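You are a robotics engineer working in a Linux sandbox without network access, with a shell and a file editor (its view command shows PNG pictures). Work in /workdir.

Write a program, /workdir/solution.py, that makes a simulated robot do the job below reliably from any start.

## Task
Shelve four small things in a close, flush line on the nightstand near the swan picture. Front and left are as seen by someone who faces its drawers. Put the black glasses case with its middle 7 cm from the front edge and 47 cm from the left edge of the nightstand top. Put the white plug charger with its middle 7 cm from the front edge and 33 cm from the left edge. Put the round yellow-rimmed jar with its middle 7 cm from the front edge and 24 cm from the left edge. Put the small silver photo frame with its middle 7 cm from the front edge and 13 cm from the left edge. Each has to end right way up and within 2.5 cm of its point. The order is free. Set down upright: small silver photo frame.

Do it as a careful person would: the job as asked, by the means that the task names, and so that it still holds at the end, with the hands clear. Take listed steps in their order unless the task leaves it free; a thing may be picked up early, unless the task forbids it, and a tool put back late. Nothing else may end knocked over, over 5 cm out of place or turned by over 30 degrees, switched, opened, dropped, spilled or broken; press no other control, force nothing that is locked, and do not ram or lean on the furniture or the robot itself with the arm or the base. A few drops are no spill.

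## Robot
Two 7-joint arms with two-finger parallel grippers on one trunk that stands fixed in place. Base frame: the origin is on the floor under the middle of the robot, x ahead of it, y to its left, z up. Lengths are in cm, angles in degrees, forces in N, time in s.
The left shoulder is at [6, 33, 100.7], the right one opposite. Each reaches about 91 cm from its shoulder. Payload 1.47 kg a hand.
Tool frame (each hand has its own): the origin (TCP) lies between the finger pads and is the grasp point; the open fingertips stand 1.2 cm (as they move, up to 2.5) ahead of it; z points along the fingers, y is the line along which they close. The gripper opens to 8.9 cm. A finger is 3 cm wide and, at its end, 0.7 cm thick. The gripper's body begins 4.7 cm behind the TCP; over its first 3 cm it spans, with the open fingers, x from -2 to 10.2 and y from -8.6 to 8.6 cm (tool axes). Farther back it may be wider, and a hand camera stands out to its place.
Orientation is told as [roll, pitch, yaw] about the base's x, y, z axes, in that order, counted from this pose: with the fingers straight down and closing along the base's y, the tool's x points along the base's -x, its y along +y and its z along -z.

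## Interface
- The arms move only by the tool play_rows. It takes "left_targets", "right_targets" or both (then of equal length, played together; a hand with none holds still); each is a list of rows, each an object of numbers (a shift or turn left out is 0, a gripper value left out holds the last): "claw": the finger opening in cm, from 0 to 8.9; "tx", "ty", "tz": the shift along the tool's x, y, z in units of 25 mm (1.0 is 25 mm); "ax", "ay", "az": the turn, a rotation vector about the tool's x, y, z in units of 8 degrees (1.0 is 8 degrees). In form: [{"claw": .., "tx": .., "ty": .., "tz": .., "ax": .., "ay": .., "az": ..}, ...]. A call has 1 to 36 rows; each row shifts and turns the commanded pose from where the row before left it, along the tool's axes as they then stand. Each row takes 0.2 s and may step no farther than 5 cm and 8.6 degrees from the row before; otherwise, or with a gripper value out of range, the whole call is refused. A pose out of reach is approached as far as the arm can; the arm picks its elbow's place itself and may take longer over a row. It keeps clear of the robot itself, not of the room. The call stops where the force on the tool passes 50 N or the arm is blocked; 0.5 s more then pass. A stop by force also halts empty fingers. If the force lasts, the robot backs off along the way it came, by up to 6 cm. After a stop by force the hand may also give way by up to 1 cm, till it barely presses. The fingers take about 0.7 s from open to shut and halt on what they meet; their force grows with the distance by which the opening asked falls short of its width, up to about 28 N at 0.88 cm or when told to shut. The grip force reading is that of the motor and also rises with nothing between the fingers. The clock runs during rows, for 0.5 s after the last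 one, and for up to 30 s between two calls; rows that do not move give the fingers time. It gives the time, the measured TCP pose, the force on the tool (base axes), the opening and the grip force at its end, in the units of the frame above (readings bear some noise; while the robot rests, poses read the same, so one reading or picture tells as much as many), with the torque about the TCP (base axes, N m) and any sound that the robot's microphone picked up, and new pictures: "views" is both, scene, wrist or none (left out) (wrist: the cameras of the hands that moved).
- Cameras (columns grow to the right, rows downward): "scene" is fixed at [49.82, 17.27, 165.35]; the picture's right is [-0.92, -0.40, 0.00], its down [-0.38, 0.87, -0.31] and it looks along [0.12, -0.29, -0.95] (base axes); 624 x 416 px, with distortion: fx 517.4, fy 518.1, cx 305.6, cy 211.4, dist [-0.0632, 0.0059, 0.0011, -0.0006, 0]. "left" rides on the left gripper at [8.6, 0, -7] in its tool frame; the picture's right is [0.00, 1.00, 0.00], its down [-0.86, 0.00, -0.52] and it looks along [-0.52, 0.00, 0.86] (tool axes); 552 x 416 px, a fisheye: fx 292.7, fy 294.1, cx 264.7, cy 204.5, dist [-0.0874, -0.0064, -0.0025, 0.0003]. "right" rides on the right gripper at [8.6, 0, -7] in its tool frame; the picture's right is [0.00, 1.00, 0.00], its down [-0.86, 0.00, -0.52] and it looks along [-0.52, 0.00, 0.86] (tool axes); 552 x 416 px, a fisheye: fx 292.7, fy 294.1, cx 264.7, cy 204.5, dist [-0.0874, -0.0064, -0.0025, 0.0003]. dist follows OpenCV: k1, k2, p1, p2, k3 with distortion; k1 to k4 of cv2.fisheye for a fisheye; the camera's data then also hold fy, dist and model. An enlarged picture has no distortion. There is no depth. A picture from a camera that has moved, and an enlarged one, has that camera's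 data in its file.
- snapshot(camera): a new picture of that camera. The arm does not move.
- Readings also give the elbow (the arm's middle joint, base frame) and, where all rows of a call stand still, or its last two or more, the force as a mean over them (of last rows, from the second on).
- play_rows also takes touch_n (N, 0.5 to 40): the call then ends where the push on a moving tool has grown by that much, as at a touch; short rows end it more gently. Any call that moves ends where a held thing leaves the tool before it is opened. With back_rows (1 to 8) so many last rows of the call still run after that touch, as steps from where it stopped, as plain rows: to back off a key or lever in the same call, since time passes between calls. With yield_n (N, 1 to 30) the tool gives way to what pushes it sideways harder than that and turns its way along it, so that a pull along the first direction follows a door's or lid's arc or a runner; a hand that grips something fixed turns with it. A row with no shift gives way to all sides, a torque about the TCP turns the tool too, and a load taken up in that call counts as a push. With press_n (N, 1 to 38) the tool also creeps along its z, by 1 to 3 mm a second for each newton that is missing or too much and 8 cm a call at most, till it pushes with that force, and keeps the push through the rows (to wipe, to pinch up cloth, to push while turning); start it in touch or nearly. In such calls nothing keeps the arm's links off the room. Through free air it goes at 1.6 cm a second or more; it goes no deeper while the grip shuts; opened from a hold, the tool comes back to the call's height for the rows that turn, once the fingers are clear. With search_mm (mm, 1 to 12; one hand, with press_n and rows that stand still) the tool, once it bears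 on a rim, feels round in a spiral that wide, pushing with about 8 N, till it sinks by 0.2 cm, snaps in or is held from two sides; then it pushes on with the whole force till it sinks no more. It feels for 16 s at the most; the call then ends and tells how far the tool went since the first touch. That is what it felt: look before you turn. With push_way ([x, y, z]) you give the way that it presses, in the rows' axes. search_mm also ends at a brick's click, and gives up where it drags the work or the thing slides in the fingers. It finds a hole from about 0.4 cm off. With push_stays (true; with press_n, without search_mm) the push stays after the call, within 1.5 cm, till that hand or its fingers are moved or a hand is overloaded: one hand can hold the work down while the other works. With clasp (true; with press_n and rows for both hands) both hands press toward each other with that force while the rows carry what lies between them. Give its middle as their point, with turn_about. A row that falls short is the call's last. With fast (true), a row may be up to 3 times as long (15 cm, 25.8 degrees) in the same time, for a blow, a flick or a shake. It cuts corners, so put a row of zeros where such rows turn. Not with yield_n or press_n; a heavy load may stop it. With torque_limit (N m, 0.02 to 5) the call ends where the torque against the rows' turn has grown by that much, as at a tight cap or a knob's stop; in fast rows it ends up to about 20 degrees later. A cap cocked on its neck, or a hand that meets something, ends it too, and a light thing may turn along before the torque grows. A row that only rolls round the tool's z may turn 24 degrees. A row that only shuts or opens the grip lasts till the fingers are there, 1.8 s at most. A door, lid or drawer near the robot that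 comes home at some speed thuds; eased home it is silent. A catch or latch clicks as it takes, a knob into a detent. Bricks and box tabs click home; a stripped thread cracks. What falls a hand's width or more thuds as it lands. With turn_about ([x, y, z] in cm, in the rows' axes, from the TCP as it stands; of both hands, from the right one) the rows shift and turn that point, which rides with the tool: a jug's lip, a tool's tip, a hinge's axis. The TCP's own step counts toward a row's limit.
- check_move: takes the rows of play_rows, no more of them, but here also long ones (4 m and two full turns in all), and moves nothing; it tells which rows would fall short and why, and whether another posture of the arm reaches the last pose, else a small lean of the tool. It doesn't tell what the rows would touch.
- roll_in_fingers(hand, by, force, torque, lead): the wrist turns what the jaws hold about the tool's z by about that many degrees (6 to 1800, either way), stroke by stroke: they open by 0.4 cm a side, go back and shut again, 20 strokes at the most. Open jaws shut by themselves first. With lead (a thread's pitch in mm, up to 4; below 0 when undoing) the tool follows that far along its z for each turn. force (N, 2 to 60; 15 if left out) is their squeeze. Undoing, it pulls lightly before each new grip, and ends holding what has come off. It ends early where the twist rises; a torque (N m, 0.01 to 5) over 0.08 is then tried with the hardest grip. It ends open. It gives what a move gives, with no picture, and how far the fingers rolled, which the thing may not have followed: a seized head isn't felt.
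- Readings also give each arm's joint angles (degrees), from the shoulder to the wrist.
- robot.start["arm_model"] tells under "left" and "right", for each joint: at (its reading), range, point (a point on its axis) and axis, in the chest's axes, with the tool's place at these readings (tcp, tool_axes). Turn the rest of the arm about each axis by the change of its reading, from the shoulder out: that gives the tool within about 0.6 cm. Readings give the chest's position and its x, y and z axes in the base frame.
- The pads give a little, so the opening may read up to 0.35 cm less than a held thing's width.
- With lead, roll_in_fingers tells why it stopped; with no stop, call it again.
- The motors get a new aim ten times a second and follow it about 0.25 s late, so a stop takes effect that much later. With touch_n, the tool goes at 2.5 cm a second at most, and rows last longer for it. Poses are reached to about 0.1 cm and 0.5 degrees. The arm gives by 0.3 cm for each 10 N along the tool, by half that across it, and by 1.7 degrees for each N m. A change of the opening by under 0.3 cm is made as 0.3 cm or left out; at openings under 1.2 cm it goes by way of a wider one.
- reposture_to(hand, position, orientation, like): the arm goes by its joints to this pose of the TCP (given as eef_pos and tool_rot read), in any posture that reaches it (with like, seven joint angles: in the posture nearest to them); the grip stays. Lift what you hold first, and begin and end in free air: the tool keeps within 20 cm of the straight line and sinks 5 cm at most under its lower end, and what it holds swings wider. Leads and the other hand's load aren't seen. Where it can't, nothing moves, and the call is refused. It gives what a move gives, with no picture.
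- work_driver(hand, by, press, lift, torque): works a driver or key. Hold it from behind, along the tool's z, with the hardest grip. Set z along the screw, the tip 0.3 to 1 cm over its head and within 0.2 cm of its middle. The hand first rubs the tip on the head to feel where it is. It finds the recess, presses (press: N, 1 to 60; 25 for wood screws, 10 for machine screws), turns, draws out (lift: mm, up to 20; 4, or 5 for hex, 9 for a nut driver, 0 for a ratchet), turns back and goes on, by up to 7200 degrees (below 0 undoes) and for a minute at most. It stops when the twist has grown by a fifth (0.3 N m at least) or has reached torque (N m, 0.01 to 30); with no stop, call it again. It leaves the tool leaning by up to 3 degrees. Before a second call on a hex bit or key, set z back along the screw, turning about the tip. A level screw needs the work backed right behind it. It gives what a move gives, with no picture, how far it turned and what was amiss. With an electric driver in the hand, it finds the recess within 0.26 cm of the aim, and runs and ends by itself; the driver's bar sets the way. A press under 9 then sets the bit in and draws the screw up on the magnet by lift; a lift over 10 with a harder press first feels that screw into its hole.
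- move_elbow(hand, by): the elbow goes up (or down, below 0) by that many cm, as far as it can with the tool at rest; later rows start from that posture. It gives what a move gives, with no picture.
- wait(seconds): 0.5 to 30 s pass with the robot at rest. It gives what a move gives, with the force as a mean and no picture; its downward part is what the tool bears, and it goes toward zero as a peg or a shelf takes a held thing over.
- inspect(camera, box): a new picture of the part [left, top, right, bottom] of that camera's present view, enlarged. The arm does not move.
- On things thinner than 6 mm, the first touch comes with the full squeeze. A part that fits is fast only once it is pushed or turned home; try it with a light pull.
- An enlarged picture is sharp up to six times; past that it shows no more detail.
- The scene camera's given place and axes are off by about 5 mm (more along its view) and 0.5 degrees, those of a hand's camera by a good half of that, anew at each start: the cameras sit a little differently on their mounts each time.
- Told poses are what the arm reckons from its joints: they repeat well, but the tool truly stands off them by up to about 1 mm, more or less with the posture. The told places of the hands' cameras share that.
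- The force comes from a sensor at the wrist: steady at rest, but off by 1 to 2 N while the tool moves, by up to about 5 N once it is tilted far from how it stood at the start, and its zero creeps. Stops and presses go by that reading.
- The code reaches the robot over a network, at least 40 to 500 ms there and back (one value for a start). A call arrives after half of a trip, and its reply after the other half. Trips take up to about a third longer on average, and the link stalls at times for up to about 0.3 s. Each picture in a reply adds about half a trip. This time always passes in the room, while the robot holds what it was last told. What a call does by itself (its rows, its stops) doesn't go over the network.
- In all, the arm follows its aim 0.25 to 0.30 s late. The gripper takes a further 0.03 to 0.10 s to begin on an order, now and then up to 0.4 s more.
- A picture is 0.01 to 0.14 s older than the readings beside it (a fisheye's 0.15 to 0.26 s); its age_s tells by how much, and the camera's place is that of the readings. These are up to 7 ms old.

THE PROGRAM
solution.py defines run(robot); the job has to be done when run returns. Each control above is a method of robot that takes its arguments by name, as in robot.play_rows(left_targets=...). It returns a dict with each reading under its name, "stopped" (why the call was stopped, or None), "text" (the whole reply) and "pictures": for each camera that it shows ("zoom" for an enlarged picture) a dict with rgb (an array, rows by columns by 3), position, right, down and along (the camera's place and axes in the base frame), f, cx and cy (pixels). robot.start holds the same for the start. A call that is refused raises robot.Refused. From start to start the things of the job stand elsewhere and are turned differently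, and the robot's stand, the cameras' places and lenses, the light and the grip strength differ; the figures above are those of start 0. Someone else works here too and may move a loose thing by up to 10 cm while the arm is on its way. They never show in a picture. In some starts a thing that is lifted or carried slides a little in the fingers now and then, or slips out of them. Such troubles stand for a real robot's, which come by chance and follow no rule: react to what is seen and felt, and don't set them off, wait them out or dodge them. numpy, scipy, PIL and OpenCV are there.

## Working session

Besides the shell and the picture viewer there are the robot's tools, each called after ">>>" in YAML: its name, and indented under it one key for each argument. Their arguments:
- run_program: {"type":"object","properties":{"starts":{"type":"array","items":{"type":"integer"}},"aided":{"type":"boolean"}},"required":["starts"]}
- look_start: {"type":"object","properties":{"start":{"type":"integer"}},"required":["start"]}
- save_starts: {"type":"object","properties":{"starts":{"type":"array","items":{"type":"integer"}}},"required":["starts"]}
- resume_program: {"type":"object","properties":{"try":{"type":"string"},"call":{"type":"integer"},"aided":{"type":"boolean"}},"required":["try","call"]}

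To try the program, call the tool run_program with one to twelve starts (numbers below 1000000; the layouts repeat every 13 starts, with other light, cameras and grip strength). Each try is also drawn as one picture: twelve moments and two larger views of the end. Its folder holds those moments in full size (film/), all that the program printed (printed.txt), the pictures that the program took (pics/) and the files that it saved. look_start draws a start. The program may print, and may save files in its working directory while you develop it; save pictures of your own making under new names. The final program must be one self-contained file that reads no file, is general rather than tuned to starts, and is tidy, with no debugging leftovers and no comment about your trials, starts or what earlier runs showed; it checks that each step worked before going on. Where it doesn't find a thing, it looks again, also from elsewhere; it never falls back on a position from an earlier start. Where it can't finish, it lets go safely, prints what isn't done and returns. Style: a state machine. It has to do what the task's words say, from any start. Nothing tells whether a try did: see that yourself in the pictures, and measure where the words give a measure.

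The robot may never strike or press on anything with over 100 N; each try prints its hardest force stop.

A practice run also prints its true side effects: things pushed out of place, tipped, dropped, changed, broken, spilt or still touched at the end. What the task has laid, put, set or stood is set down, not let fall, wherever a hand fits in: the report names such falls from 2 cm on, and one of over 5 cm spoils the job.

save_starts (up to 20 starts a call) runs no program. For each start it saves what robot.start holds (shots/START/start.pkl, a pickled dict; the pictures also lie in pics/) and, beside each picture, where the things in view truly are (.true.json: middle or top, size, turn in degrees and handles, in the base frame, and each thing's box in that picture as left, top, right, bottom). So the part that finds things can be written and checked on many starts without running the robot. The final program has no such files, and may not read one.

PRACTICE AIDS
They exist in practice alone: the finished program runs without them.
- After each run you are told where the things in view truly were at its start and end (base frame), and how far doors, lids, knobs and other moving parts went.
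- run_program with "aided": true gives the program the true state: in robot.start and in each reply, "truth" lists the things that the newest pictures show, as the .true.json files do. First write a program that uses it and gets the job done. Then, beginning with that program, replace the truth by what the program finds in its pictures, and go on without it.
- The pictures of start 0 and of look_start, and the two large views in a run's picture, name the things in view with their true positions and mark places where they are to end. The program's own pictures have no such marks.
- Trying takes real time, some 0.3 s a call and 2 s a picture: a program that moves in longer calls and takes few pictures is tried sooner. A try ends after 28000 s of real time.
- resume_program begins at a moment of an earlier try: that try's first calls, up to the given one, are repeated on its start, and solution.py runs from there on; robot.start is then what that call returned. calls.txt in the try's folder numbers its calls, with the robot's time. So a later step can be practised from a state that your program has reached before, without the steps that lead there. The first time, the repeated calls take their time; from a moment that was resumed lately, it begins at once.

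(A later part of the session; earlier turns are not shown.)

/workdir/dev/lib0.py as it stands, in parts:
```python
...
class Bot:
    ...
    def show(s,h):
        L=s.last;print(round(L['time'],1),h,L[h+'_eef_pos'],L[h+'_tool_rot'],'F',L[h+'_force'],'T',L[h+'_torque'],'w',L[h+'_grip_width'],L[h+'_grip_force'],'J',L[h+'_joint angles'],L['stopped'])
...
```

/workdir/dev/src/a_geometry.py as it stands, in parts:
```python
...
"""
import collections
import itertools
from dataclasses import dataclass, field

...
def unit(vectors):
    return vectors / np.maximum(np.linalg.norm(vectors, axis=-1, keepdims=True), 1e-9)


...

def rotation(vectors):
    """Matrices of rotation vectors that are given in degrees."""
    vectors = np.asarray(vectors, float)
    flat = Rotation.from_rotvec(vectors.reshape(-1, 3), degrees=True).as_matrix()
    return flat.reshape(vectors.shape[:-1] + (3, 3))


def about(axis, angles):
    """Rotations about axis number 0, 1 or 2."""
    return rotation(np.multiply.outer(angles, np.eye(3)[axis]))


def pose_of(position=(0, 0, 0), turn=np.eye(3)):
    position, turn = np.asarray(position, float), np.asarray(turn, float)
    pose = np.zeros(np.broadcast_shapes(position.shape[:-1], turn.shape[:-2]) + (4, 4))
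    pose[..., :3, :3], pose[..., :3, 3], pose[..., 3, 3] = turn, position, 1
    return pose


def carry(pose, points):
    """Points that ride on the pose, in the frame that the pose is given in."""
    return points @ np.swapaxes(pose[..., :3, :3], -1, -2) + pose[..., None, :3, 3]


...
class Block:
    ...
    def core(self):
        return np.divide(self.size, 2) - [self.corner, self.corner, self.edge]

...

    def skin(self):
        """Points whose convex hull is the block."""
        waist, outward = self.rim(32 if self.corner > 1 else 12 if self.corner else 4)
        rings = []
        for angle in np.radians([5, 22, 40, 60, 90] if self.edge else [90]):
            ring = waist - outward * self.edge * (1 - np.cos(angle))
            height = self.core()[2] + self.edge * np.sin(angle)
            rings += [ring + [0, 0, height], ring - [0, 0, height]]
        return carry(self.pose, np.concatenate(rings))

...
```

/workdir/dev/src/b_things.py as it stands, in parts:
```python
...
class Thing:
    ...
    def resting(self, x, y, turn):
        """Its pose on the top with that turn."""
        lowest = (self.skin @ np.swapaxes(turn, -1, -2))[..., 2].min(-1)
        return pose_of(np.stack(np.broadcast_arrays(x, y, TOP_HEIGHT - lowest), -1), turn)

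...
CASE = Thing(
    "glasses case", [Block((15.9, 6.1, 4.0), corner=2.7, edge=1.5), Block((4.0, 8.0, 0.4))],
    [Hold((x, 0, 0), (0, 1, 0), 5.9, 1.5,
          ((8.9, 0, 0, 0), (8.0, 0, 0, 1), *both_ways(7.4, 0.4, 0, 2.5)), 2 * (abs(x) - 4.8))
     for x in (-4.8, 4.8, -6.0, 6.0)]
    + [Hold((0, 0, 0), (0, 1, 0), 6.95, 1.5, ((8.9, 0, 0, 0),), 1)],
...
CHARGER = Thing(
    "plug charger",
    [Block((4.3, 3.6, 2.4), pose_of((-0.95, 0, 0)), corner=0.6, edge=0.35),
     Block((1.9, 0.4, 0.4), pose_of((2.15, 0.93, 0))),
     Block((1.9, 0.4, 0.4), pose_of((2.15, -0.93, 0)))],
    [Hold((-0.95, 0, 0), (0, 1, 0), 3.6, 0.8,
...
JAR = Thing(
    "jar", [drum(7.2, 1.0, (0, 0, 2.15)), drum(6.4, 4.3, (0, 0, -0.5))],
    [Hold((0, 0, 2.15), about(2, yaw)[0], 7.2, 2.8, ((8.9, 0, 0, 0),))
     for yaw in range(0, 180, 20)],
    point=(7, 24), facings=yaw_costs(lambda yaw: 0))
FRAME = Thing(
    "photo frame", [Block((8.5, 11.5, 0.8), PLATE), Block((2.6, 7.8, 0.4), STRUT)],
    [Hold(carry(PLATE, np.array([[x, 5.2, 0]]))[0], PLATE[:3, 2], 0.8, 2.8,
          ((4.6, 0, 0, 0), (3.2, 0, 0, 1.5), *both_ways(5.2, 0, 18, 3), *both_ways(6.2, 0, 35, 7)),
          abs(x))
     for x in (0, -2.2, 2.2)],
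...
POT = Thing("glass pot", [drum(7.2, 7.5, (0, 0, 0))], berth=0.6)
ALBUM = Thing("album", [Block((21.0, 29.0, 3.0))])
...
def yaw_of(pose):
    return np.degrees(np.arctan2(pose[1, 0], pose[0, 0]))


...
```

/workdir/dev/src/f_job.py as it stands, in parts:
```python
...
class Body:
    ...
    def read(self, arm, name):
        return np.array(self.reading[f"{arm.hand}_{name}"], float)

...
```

```bash
cd /workdir; for s in 21 23 24; do echo == $s; grep -B5 -A0 'carry ended early' runs/010_start$s/log.txt | cut -c1-150; done; echo; grep -A14 'takes the glasses' runs/010_start26/log.txt | cut -c1-150; grep -A16 'takes the photo' runs/010_start21/log.txt | cut -c1-150
```

```text
== 21
      #39 grasp pic left [('charger', [58.0, -3.0, 73.2], -90.0, 0)]
      #40 grasp play l 101.7 [57.99, -2.03, 75.06] [-0.2, -0.3, -89.6] F[-0.1, -0.5, 0.2] w3.6 g27.8 
      #41 transport pic left [('charger', [57.9, -3.0, 73.2], -90.0, 0)]
      #42 transport play l 104.9 [57.95, -10.1, 77.46] [0.2, 0.2, -90.3] F[-0.2, -0.4, 0.2] w1.12 g2.5 stopped in row 12 (left hand): the held thing l
      #43 transport pic left [('charger', [58.3, -10.3, 73.2], -73.0, 0)]
 104.9 s  the carry ended early: stopped in row 12 (left hand): the held thing left the tool; the commanded pose is now the measured one
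== 23
      #40 grasp pic right [('charger', [52.1, 5.5, 73.2], -90.0, 0)]
      #41 grasp play r 123.4 [52.16, 6.39, 75.07] [0.1, -0.1, -89.6] F[-0.1, 0.0, 0.1] w3.59 g21.2 
      #42 transport pic right [('charger', [52.2, 5.5, 73.2], -90.0, 0)]
      #43 transport play r 125.6 [53.46, 1.59, 77.42] [0.3, 0.0, -90.1] F[-0.1, 0.1, 0.0] w0.0 g16.6 stopped in row 8 (right hand): the held thing lef
      #44 transport pic right [('charger', [52.8, 3.4, 73.2], -85.0, 0)]
 125.6 s  the carry ended early: stopped in row 8 (right hand): the held thing left the tool; the commanded pose is now the measured one
--
      #60 grasp pic right [('charger', [52.8, 3.4, 73.2], -85.0, 0)]
      #61 grasp play r 184.9 [52.76, 4.36, 75.06] [0.2, -0.1, 95.0] F[-0.1, -0.1, 0.1] w3.59 g21.0 
      #62 transport pic right [('charger', [52.9, 3.4, 73.2], -85.0, 0)]
      #63 transport play r 186.8 [53.36, 2.11, 77.57] [-0.2, 0.2, 92.4] F[-0.6, -0.2, -0.5] w0.0 g15.9 stopped in row 7 (right hand): the held thing l
      #64 transport pic right [('charger', [52.4, 2.7, 73.2], -84.0, 0)]
 186.8 s  the carry ended early: stopped in row 7 (right hand): the held thing left the tool; the commanded pose is now the measured one
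== 24
      #15 grasp pic left [('charger', [55.2, 5.5, 73.2], -90.0, 0)]
      #16 grasp play l 53.6 [55.19, 6.43, 74.92] [0.1, -0.3, -90.0] F[0.0, -0.1, 0.1] w3.6 g27.2 
      #17 transport pic left [('charger', [55.1, 5.5, 73.2], -90.0, 0)]
      #18 transport play l 57.4 [57.4, -6.26, 77.44] [-0.1, 0.2, -90.0] F[0.2, -0.3, -0.3] w0.0 g21.2 stopped in row 14 (left hand): the held thing le
      #19 transport pic left [('charger', [55.9, -4.0, 73.2], -104.0, 0)]
  57.4 s  the carry ended early: stopped in row 14 (left hand): the held thing left the tool; the commanded pose is now the measured one

  32.6 s  right hand takes the glasses case to its point
      #11 approach play r 40.7 [59.31, -13.85, 82.63] [0.4, 0.1, -179.8] F[-0.1, 0.1, -0.2] w8.88 g0.0 
      #12 aim pic right [('es case', [64.1, -13.7, 74.0], 0.0, 1)]
      #13 grasp play r 42.4 [59.34, -13.66, 82.66] [-0.1, 0.0, 179.7] F[0.4, 0.1, -0.1] w8.88 g0.1 
      #14 grasp play r 47.0 [59.3, -13.7, 74.72] [-0.1, 0.0, -179.8] F[-0.1, -0.4, 0.3] w8.88 g0.1 
      #15 grasp pic right [('es case', [64.1, -13.7, 74.0], 0.0, 1)]
      #16 grasp play r 48.9 [59.32, -13.68, 74.77] [-0.1, 0.2, -179.9] F[-0.2, -0.4, 2.4] w5.92 g26.6 
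      #17 transport pic right [('es case', [64.2, -13.7, 74.0], 0.0, 0)]
      #18 transport play r 55.3 [62.98, -20.2, 77.08] [0.3, -0.1, 89.9] F[-0.3, -0.2, -1.1] w5.88 g26.3 
      #19 transport pic right [('es case', [63.1, -24.9, 75.3], -88.0, 15)]
      #20 set_down play r 57.1 [63.01, -20.19, 75.88] [0.2, 0.3, 90.0] F[0.2, 0.1, 0.3] w5.88 g26.5 
      #21 set_down play r 59.7 [63.01, -20.18, 74.82] [-0.2, 0.2, 90.0] F[0.2, -0.1, -0.8] w5.88 g26.0 stopped in row 10 (right hand): the force on th
      #22 set_down pic right [('es case', [63.0, -25.0, 74.0], -91.0, 2)]
      #23 set_down play r 61.3 [63.07, -20.25, 74.84] [-0.2, 0.1, 90.0] F[-0.1, -0.2, 0.2] w8.47 g0.1 
      #24 back_out play r 63.8 [62.97, -20.23, 82.87] [-0.2, 0.1, 90.0] F[-0.1, -0.2, 0.0] w8.47 g0.0 
 177.5 s  left hand takes the photo frame to its point
      #75 approach play l 182.5 [71.16, -4.91, 89.19] [13.6, 29.1, 174.0] F[0.4, -0.8, 0.8] w8.88 g0.1 
      #76 aim pic left [('o frame', [74.6, -7.0, 77.7], -13.0, 0)]
      #77 grasp play l 184.4 [71.16, -4.91, 89.18] [13.6, 29.1, 174.0] F[0.3, -0.8, 0.7] w4.61 g0.1 
      #78 grasp play l 185.8 [71.16, -5.1, 89.28] [13.6, 29.1, 173.5] F[0.3, -0.8, 0.7] w4.61 g0.1 
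      #79 grasp play l 190.5 [74.74, -7.41, 82.62] [14.0, 29.3, 174.2] F[0.3, -0.9, 0.8] w4.61 g0.2 
      #80 grasp pic left [('o frame', [74.6, -7.0, 77.7], -13.0, 0)]
      #81 grasp play l 192.5 [74.72, -7.42, 82.64] [14.0, 29.3, 174.1] F[0.1, -1.0, 0.8] w0.92 g28.4 
      #82 transport pic left [('o frame', [74.5, -7.2, 77.7], -12.0, 0)]
      #83 transport play l 200.0 [57.57, 8.87, 85.0] [13.5, 29.4, 96.6] F[-0.2, 0.0, -0.5] w0.88 g28.0 
      #84 transport pic left [('o frame', [57.7, 8.8, 79.4], -89.0, 5)]
      #85 set_down play l 202.1 [57.61, 8.8, 83.69] [14.0, 29.2, 96.9] F[-0.3, -0.2, -0.4] w0.88 g28.1 
      #86 set_down play l 203.5 [57.65, 8.78, 83.57] [14.0, 29.1, 97.0] F[-0.6, 0.3, 0.8] w0.88 g28.7 stopped in row 4 (left hand): the force on the t
      #87 set_down pic left [('o frame', [57.8, 8.7, 78.0], -89.0, 4)]
      #88 set_down play l 205.0 [57.65, 8.79, 83.58] [14.0, 29.1, 97.0] F[-0.5, -0.1, 0.6] w3.44 g0.1 
      #89 back_out play l 207.5 [59.05, 12.86, 90.32] [13.8, 29.3, 97.0] F[-0.5, 0.0, 0.6] w3.44 g0.1 
      #90 withdraw play l 214.5 [36.03, 27.97, 103.66] [0.3, 0.1, 179.7] F[-0.1, -0.4, 0.2] w3.44 g0.0 
```

```bash
cd /workdir; cat > dev/data.py <<'E'
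import pickle,glob,re,cv2,numpy as np,os,sys
def runs(pat='0*'):
    return [f.split('/')[3] for f in sorted(glob.glob(f'/workdir/runs/{pat}/pics.pkl'))]
def load(run):
    P=pickle.load(open(f'/workdir/runs/{run}/pics.pkl','rb'))
    return P
def pic(p):
    q=dict(p['pic']);q['rgb']=cv2.imdecode(q['rgb'],1);return q
def surveys(P):
    out=[]
    for a,b in zip(P,P[1:]):
        if a.get('state')=='survey' and b.get('state')=='survey' and a['hand']=='left' and b['hand']=='right': out.append((a,b))
    return out
def sheet(ims,cols,name='/workdir/dev/v.png',size=None):
    if size: ims=[cv2.resize(i,(size,int(size*i.shape[0]/i.shape[1])),interpolation=cv2.INTER_AREA) for i in ims]
    ims=[np.dstack([i]*3) if i.ndim==2 else i for i in ims]
    h=max(i.shape[0] for i in ims);w=max(i.shape[1] for i in ims);rows=(len(ims)+cols-1)//cols
    M=np.zeros((rows*h,cols*w,3),np.uint8)
    for k,i in enumerate(ims): M[k//cols*h:k//cols*h+i.shape[0],k%cols*w:k%cols*w+i.shape[1]]=i
    cv2.imwrite(name,M[:,:,::-1])
E
python3 - <<'E'
import sys;sys.path.insert(0,'/workdir/dev')
from data import *
ims=[]
for r in runs('010*')[:8]:
    S=surveys(load(r));a,b=S[0];ims+=[pic(a)['rgb'],pic(b)['rgb']]
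print({k:v for k,v in pic(a).items() if k!='rgb'})
sheet(ims,4,size=440)
E
```

```text
{'position': array([ 73.02,   5.2 , 115.97]), 'right': array([-0.0036, -1.    ,  0.0068]), 'down': array([-0.955 ,  0.0055,  0.2968]), 'along': array([-0.2968, -0.0054, -0.9549]), 'f': 289.4, 'cx': 275.0, 'cy': 365.7, 'age_s': 0.184}
```

View /workdir/dev/v.png

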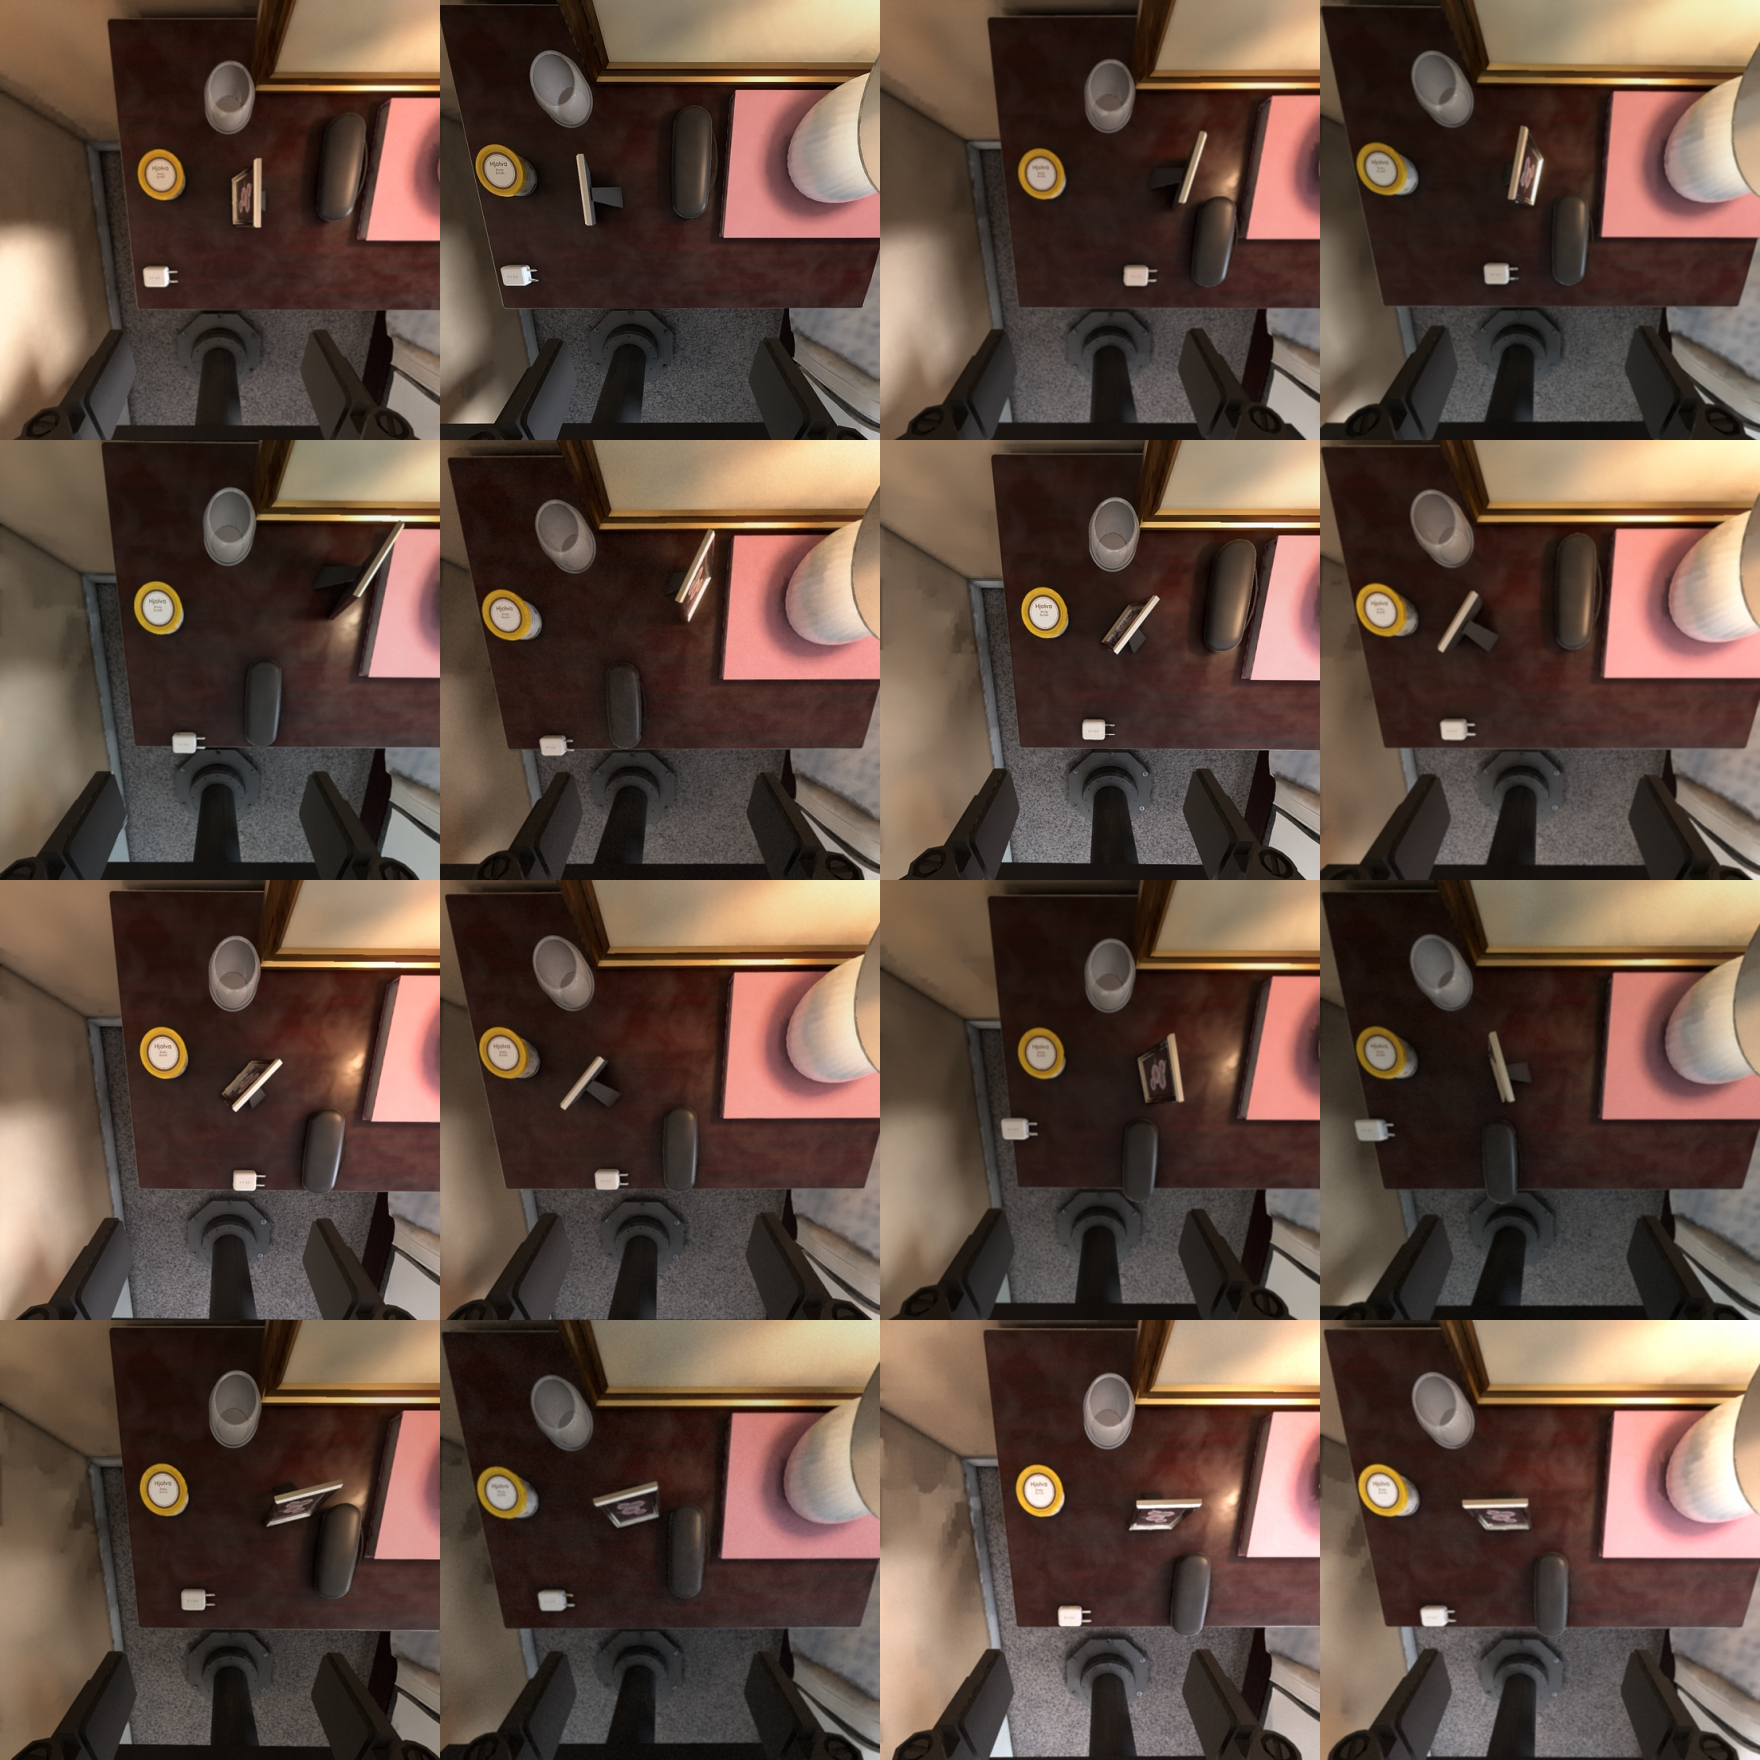

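```bash
cd /workdir; python3 - <<'E'
import sys;sys.path.insert(0,'/workdir/dev')
from data import *
ims=[]
for r in ['010_start20','010_start30','010_start24']:
    P=load(r)
    seen=set()
    for st in('aim','grasp'):
      for p in P:
        if p['state']==st and (p['thing'],st) not in seen: seen.add((p['thing'],st));ims.append(pic(p)['rgb'])
print({k:v for k,v in pic(P[2]).items() if k!='rgb'})
sheet(ims,4,size=330)
E
```

```text
{'position': array([55.09, 15.07, 89.83]), 'right': array([ 1.0e+00,  5.0e-04, -2.7e-03]), 'down': array([ 0.0018, -0.8573,  0.5148]), 'along': array([-0.002 , -0.5148, -0.8573]), 'f': 339.3, 'cx': 275.1, 'cy': 274.5, 'age_s': 0.175}
```

View /workdir/dev/v.png

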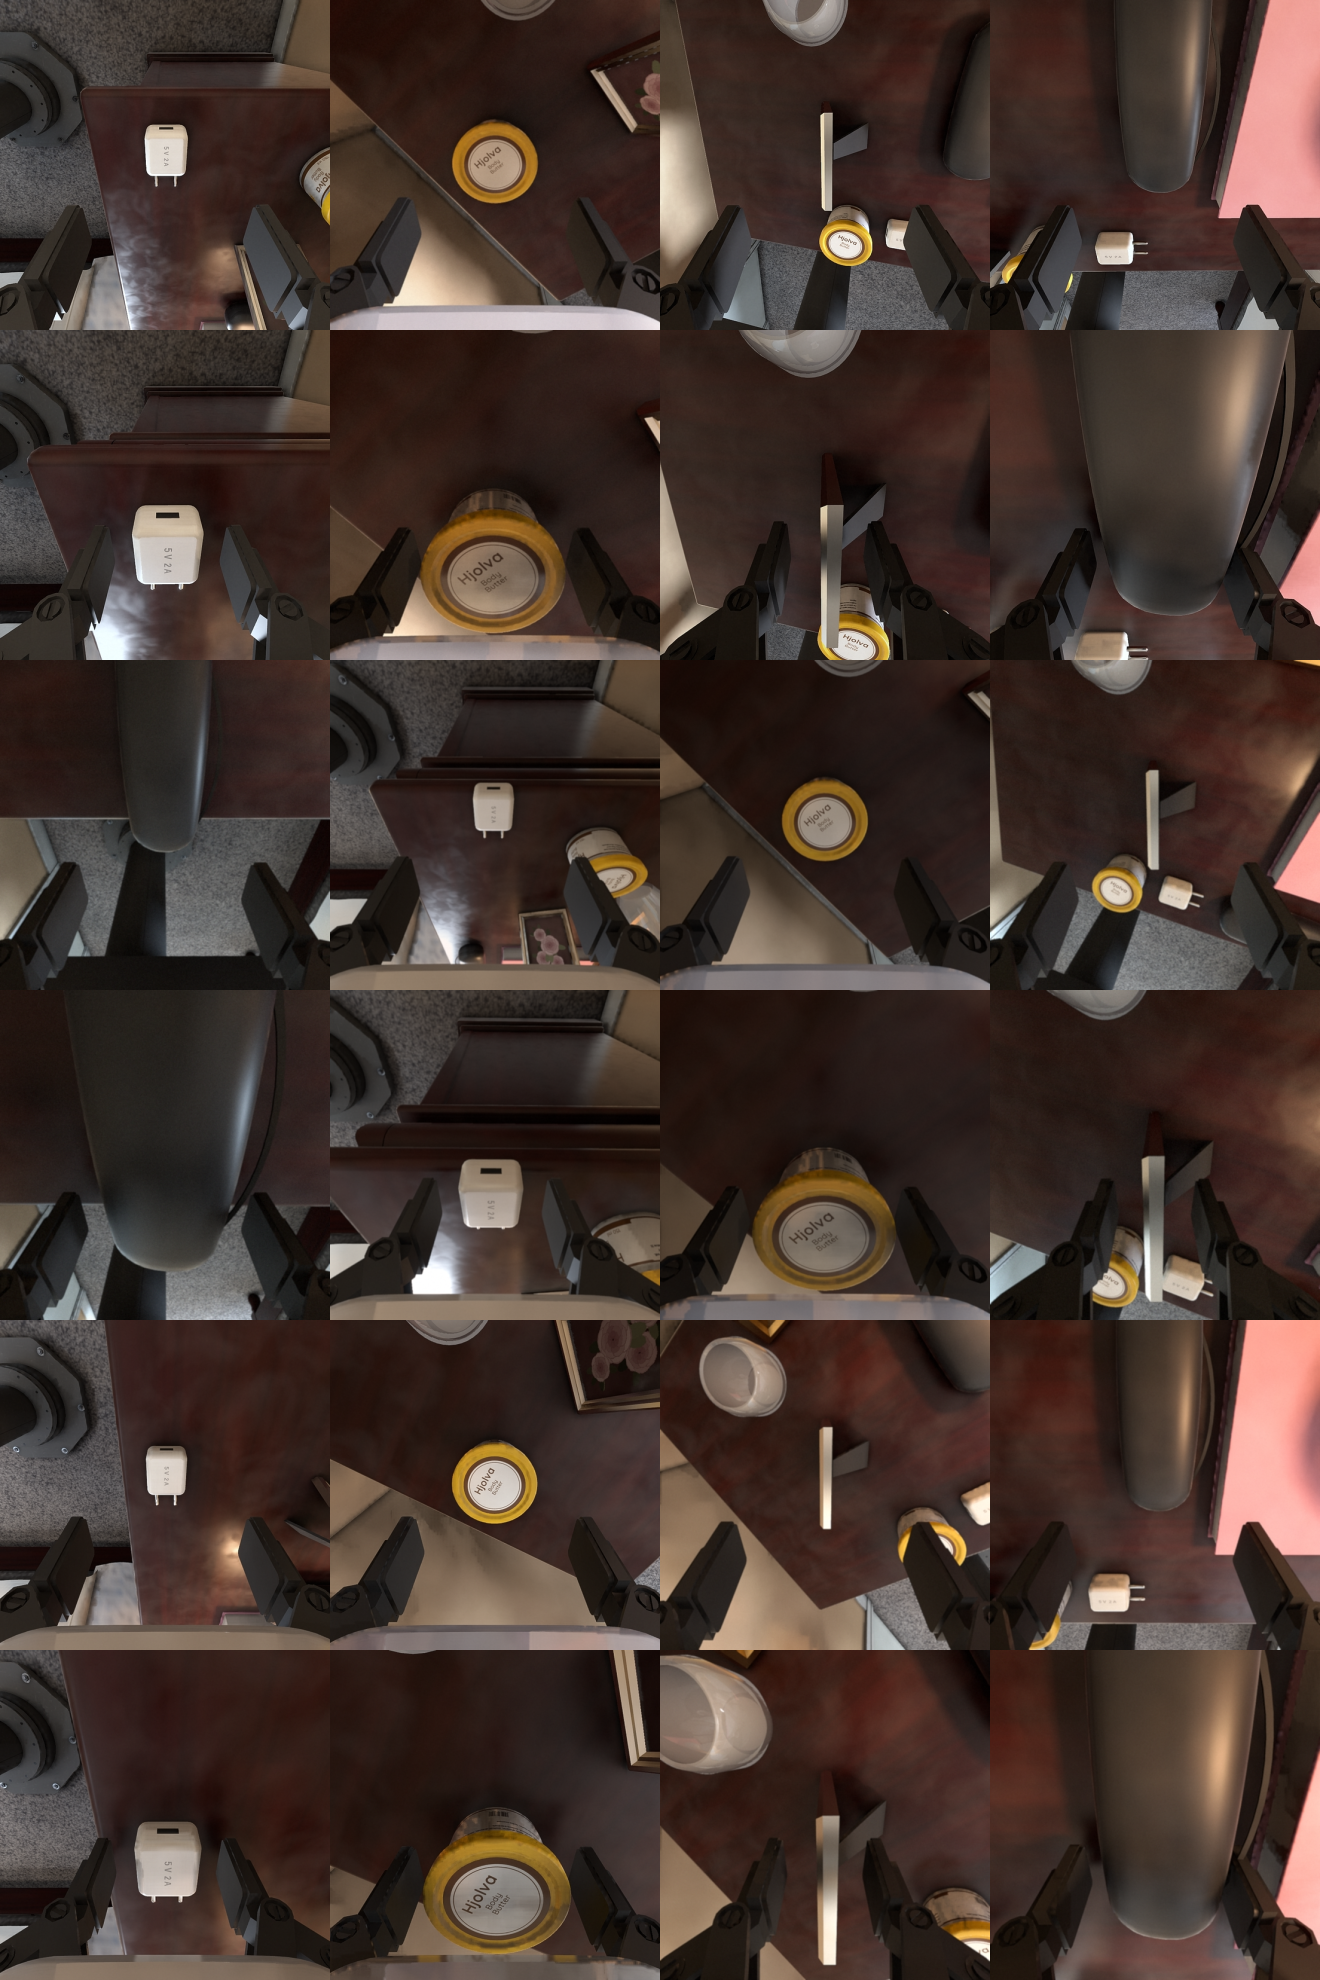

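```bash
cd /workdir; python3 - <<'E'
import sys;sys.path.insert(0,'/workdir/dev')
from data import *
ims=[]
for r,n in [('010_start30',1),('010_start21',0),('010_start24',2),('008_start9',-1)]:
    P=load(r);p=P[n];im=pic(p)['rgb'][:400].astype(np.float32)
    l=np.log(cv2.GaussianBlur(im,(0,0),0.9)+5);L=l.mean(-1);R=l[...,0]-l[...,1];Y=l[...,1]-l[...,2]
    ims+=[np.clip((L-2.7)/2.9*255,0,255).astype(np.uint8),np.clip((R+0.1)/1.0*255,0,255).astype(np.uint8),np.clip((Y+0.2)/1.2*255,0,255).astype(np.uint8)]
sheet(ims,3,size=500)
E
```

```text
(no output)
```

View /workdir/dev/v.png

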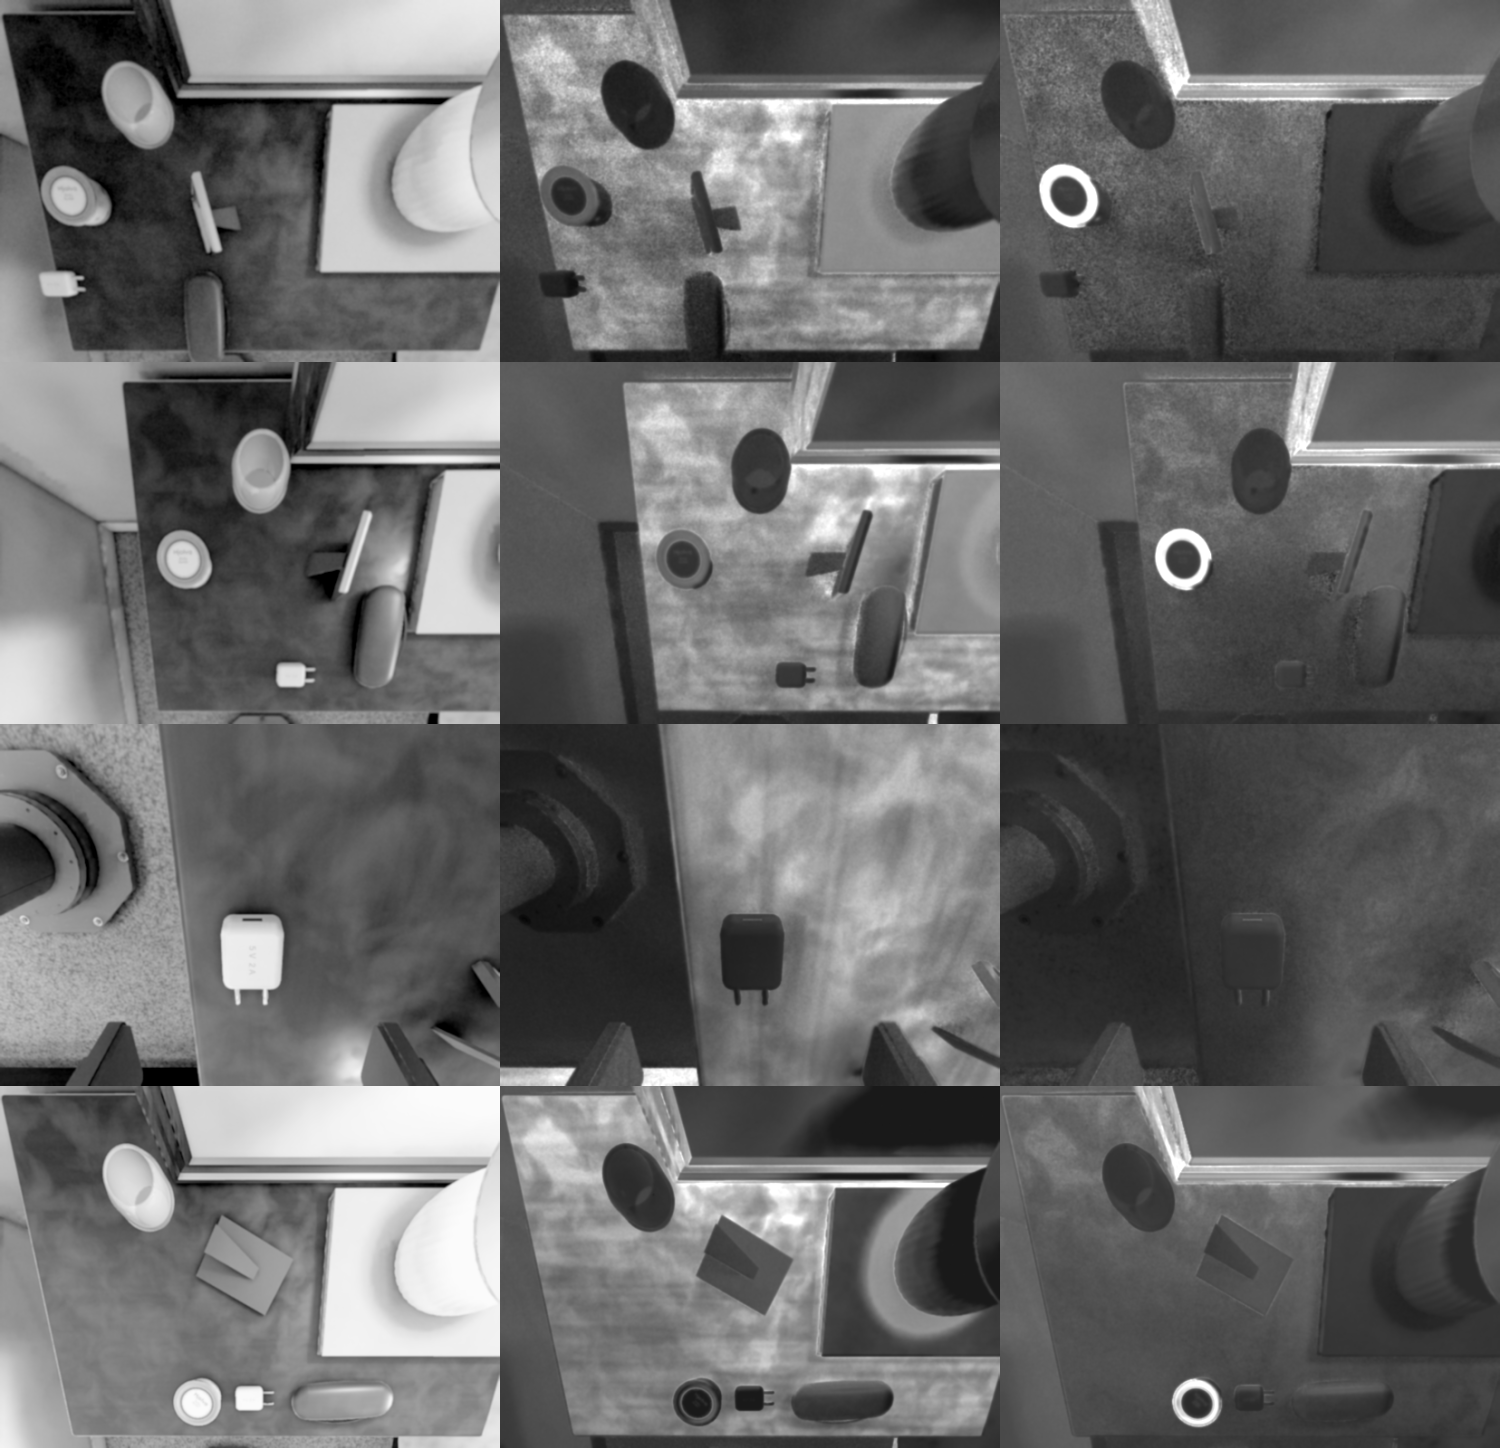

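```bash
cd /workdir; cat > dev/src/d_see.py <<'E'
# -------------------------------------------------------------------- seeing

ABSENT = 0.3    # an edge with less contrast than this counts against a pose


class View:
    """An enlarged picture as logarithms of lightness, redness and yellowness."""
    BLURS = np.array([0.7, 1.4, 2.8, 5.6])

    def __init__(self, picture):
        lens = np.array([[picture["f"], 0, picture["cx"]], [0, picture["f"], picture["cy"]],
                         [0, 0, 1]])
        self.f, self.eye = picture["f"], np.array(picture["position"], np.float32)
        self.matrix = np.float32(lens @ [picture[axis] for axis in ("right", "down", "along")])
        mixes = np.float32([[1 / 3, 1 / 3, 1 / 3], [1, -1, 0], [0, 1, -1]])
        shades = np.log(picture["rgb"].astype(np.float32) + 5) @ mixes.T
        self.shades = [cv2.GaussianBlur(shades, (0, 0), blur) for blur in self.BLURS]
        self.cover = np.zeros(shades.shape[:2], np.float32)   # heights of what is accounted for

    def project(self, points):
        rays = (points.astype(np.float32) - self.eye) @ self.matrix.T
        return rays[..., :2] / np.maximum(rays[..., 2:], 0.01)

    def covered(self, solids):
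        """This view with solids, each given by its points, that hide what is lower."""
        view = copy.copy(self)
        view.cover = self.cover.copy()
        for points in solids:
            points = points[(points - self.eye) @ self.matrix[2] > 0.5]
            if len(points):
                mask = np.zeros(self.cover.shape, np.float32)
                hull = cv2.convexHull(np.rint(self.project(points)).astype(np.int32))
                cv2.fillConvexPoly(mask, hull, float(points[:, 2].max()))
                view.cover = np.maximum(view.cover, mask)
        return view

    def steps(self, inner, outer, reach):
        """By how much the shades at the inner points exceed the outer, and where both show."""
        blur = 0.4 * reach * self.f / np.linalg.norm(inner[0, 0] - self.eye)
        shades = self.shades[np.abs(np.log(self.BLURS / blur)).argmin()]
        found, shown = [], True
        for points in (inner, outer):
            pixels = self.project(points)
            found.append(cv2.remap(shades, pixels, None, cv2.INTER_LINEAR))
            cover = cv2.remap(self.cover, pixels, None, cv2.INTER_NEAREST, borderValue=999)
            shown = shown & (cover < points[..., 2])
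        return found[0] - found[1], shown


def bright(light, red, yellow):
    return (light - red) / 1.0


def yellowish(light, red, yellow):
    return yellow / 0.5


def grey(light, red, yellow):
    return np.maximum(-red / 0.2, np.abs(light) / 0.8)


def wooden(light, red, yellow):
    return (red - light / 4) / 0.35


@dataclass
class Patch:
    """A part of a thing whose outline shows with the contrast that its cue gives."""
    block: Block
    cue: callable
    weight: float = 1.0
    sides: tuple = (0, 1, 2, 3)   # those that count: +x, +y, -x, -y
    face: bool = False            # it lies on a surface, and shows only toward its z
    behind: Block = None          # a part of the same thing that may hide it

    def __post_init__(self):
        self.waist, self.outward = (np.float32(a) for a in self.block.outline(self.sides))

    def contrast(self, poses, view, reach):
        """The contrast, up to 1, across points of the outline at these poses, and which show."""
        block = self.block
        frames = np.float32(poses @ block.pose)
        rays = self.waist - (view.eye - frames[:, None, :3, 3]) @ frames[:, :3, :3]
        slope = -(rays * self.outward).sum(-1) / np.where(rays[..., 2] == 0, 1, rays[..., 2])
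        up = np.float32([0, 0, 1])
        normals = unit(self.outward + slope[..., None] * up)
        edge = (self.waist + block.edge * (normals - self.outward)
                + float(block.core()[2]) * np.sign(slope)[..., None] * up)
        inward = min(reach, min(block.size[:2]) / 2)
        steps, shown = view.steps(carry(frames, edge - inward * normals),
                                  carry(frames, edge + reach * normals), reach)
        if self.face:
            shown &= unit(rays)[..., 2] < -0.15
        return np.tanh(np.maximum(self.cue(*np.moveaxis(steps, -1, 0)), 0)), shown


@dataclass
class Aspect:
    """How a thing looks when it rests in one attitude. The first patch is the one that is
    searched for; the others tell which way round the thing lies."""
    thing: Thing
    patches: list
    grain: float           # of the search
    turn: np.ndarray = field(default_factory=lambda: np.eye(3))
    round: bool = False

    def __post_init__(self):
        self.lying = self.thing.resting(0, 0, self.turn)
        self.lying[:2, 3] -= (self.lying @ self.patches[0].block.pose)[:2, 3]
        self.swing = 0 if self.round else np.degrees(2 / max(self.patches[0].block.size))

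    def pose(self, place):
        """The thing's pose at a place: x and y of the first patch, and a yaw."""
        return pose_of(place * [1, 1, 0], about(2, place[..., 2])) @ self.lying

    def place(self, pose):
        shift = pose @ np.linalg.inv(self.lying)
        return np.r_[shift[:2, 3], yaw_of(shift)]

    def evidence(self, places, views, reach, patches=slice(1)):
        poses, total = self.pose(places), 0
        for patch, view in itertools.product(self.patches[patches], views):
            if patch.behind:
                view = view.covered([carry(poses[0], patch.behind.skin())])
            contrast, shown = patch.contrast(poses, view, reach)
            total += patch.weight * ((contrast - ABSENT) * shown).mean(-1)
        return total / len(views) / (1 - ABSENT)

    def candidates(self, spots, views, count, yaws=None):
        """The likeliest places among these spots, well apart from each other."""
        if yaws is None:
            yaws = np.arange(0, 180, 1.3 * self.grain * self.swing or 180)
        places = np.stack([np.c_[spots, np.full(len(spots), yaw)] for yaw in yaws])
        scores = np.stack([self.evidence(layer, views, self.grain) for layer in places]).ravel()
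        places, found = places.reshape(-1, 3), []
        for _ in range(count):
            found.append(places[scores.argmax()])
            scores[np.linalg.norm(places[:, :2] - found[-1][:2], axis=1) < 3] = -np.inf
        return found

    def fit(self, place, view, reaches):
        """The place nearby where the outline fits the view best."""
        around = np.array(list(itertools.product((0, -1, 1), repeat=3))) * [1, 1, self.swing]
        for reach in reaches:
            for step in (0.6 * reach, 0.6 * reach, 0.3 * reach, 0.15 * reach):
                places = place + step * around
                place = places[self.evidence(places, [view], reach).argmax()]
        return place
E
python3 - <<'E'
import re
p='/workdir/dev/src/a_geometry.py';s=open(p).read()
s=s.replace("import collections\n","import collections\nimport copy\n")
s=s.replace('''    def skin(self):''','''    def outline(self, sides):
        """Points and outward directions spread along those sides of the waist."""
        points, outward = [], []
        for side in sides:
            far, half = np.roll(self.core()[:2], side)
            along = spread(-half, half, 2 + int(half)) if half else []
            bend = spread(0, np.pi / 2, int(np.ceil(self.corner - 0.3)))
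            ways = np.array([(1, 0, 0)] * len(along) + [(np.cos(a), np.sin(a), 0) for a in bend])
            cores = np.array([(far, y, 0) for y in along] + [(far, half, 0)] * len(bend))
            points.append((cores + self.corner * ways) @ about(2, 90 * side).T)
            outward.append(ways @ about(2, 90 * side).T)
        return np.concatenate(points), np.concatenate(outward)

    def skin(self):''')
s=s.replace('''def rotation(vectors):''','''def spread(low, high, count):
    """The middles of so many equal parts of a range."""
    return low + (np.arange(count) + 0.5) * (high - low) / max(count, 1)


def rotation(vectors):''')
open(p,'w').write(s)
E
cat > dev/ov.py <<'E'
# overlay of candidate patch geometry at the true poses
import sys;sys.path.insert(0,'/workdir/dev')
from data import *
exec(''.join(open(f).read() for f in sorted(glob.glob('/workdir/dev/src/[a-d]*.py'))))
NAMES={'glasses case':CASE,'plug charger':CHARGER,'body butter jar':JAR,'small silver photo frame':FRAME,'small glass pot':POT,'pink album':ALBUM}
def truth_pose(t):
    th=NAMES[t['name']];return th.resting(*t['centre'][:2],about(2,t['yaw']+(90 if th is ALBUM else 0)))
def draw(im,view,pose,block,sc,col=(0,255,0)):
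    pts=view.project(carry(pose,block.skin()))
    if len(pts)==8:
        for i in range(8):
            for j in range(i):
                d=np.abs((block.skin()[i]-block.skin()[j])@block.pose[:3,:3])>1e-6
                if d.sum()<=1: cv2.line(im,*[tuple(np.rint(((pts[k]+.5)*sc-.5)*16).astype(int)) for k in(i,j)],col,1,cv2.LINE_AA,4)
    else: cv2.polylines(im,[np.rint(((cv2.convexHull(pts)+.5)*sc-.5)*16).astype(np.int32)],True,col,1,cv2.LINE_AA,4)
E
python3 - <<'E'
exec(open('/workdir/dev/ov.py').read())
ims=[]
for r,ns in [('010_start24',None),('010_start20',None)]:
    P=load(r)
    for p in P:
        t=[t for t in p['truth'] if t['name']=='small silver photo frame']
        if not t or p['state'] not in('aim','set_down','survey'):continue
        q=pic(p);v=View(q);pose=truth_pose(t[0]);c=v.project(pose[:3,3][None])[0];d=np.linalg.norm(pose[:3,3]-v.eye)
        if not(70<c[0]<480 and 70<c[1]<450) or (p['state']=='survey' and p['n']>10 and p is not P[-1]):continue
        h=8*v.f/d;sc=165/h;im=cv2.resize((255*(q['rgb']/255)**0.6).astype(np.uint8),None,fx=sc,fy=sc,interpolation=cv2.INTER_CUBIC)
        raw=cv2.getRectSubPix(im,(330,330),tuple((c*sc).tolist()))
        for b in FRAME.blocks: draw(im,v,pose,b,sc)
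        ims+=[raw,cv2.getRectSubPix(im,(330,330),tuple((c*sc).tolist()))]
print(len(ims));sheet(ims[:24],6,size=280)
E
```

```text
20
```

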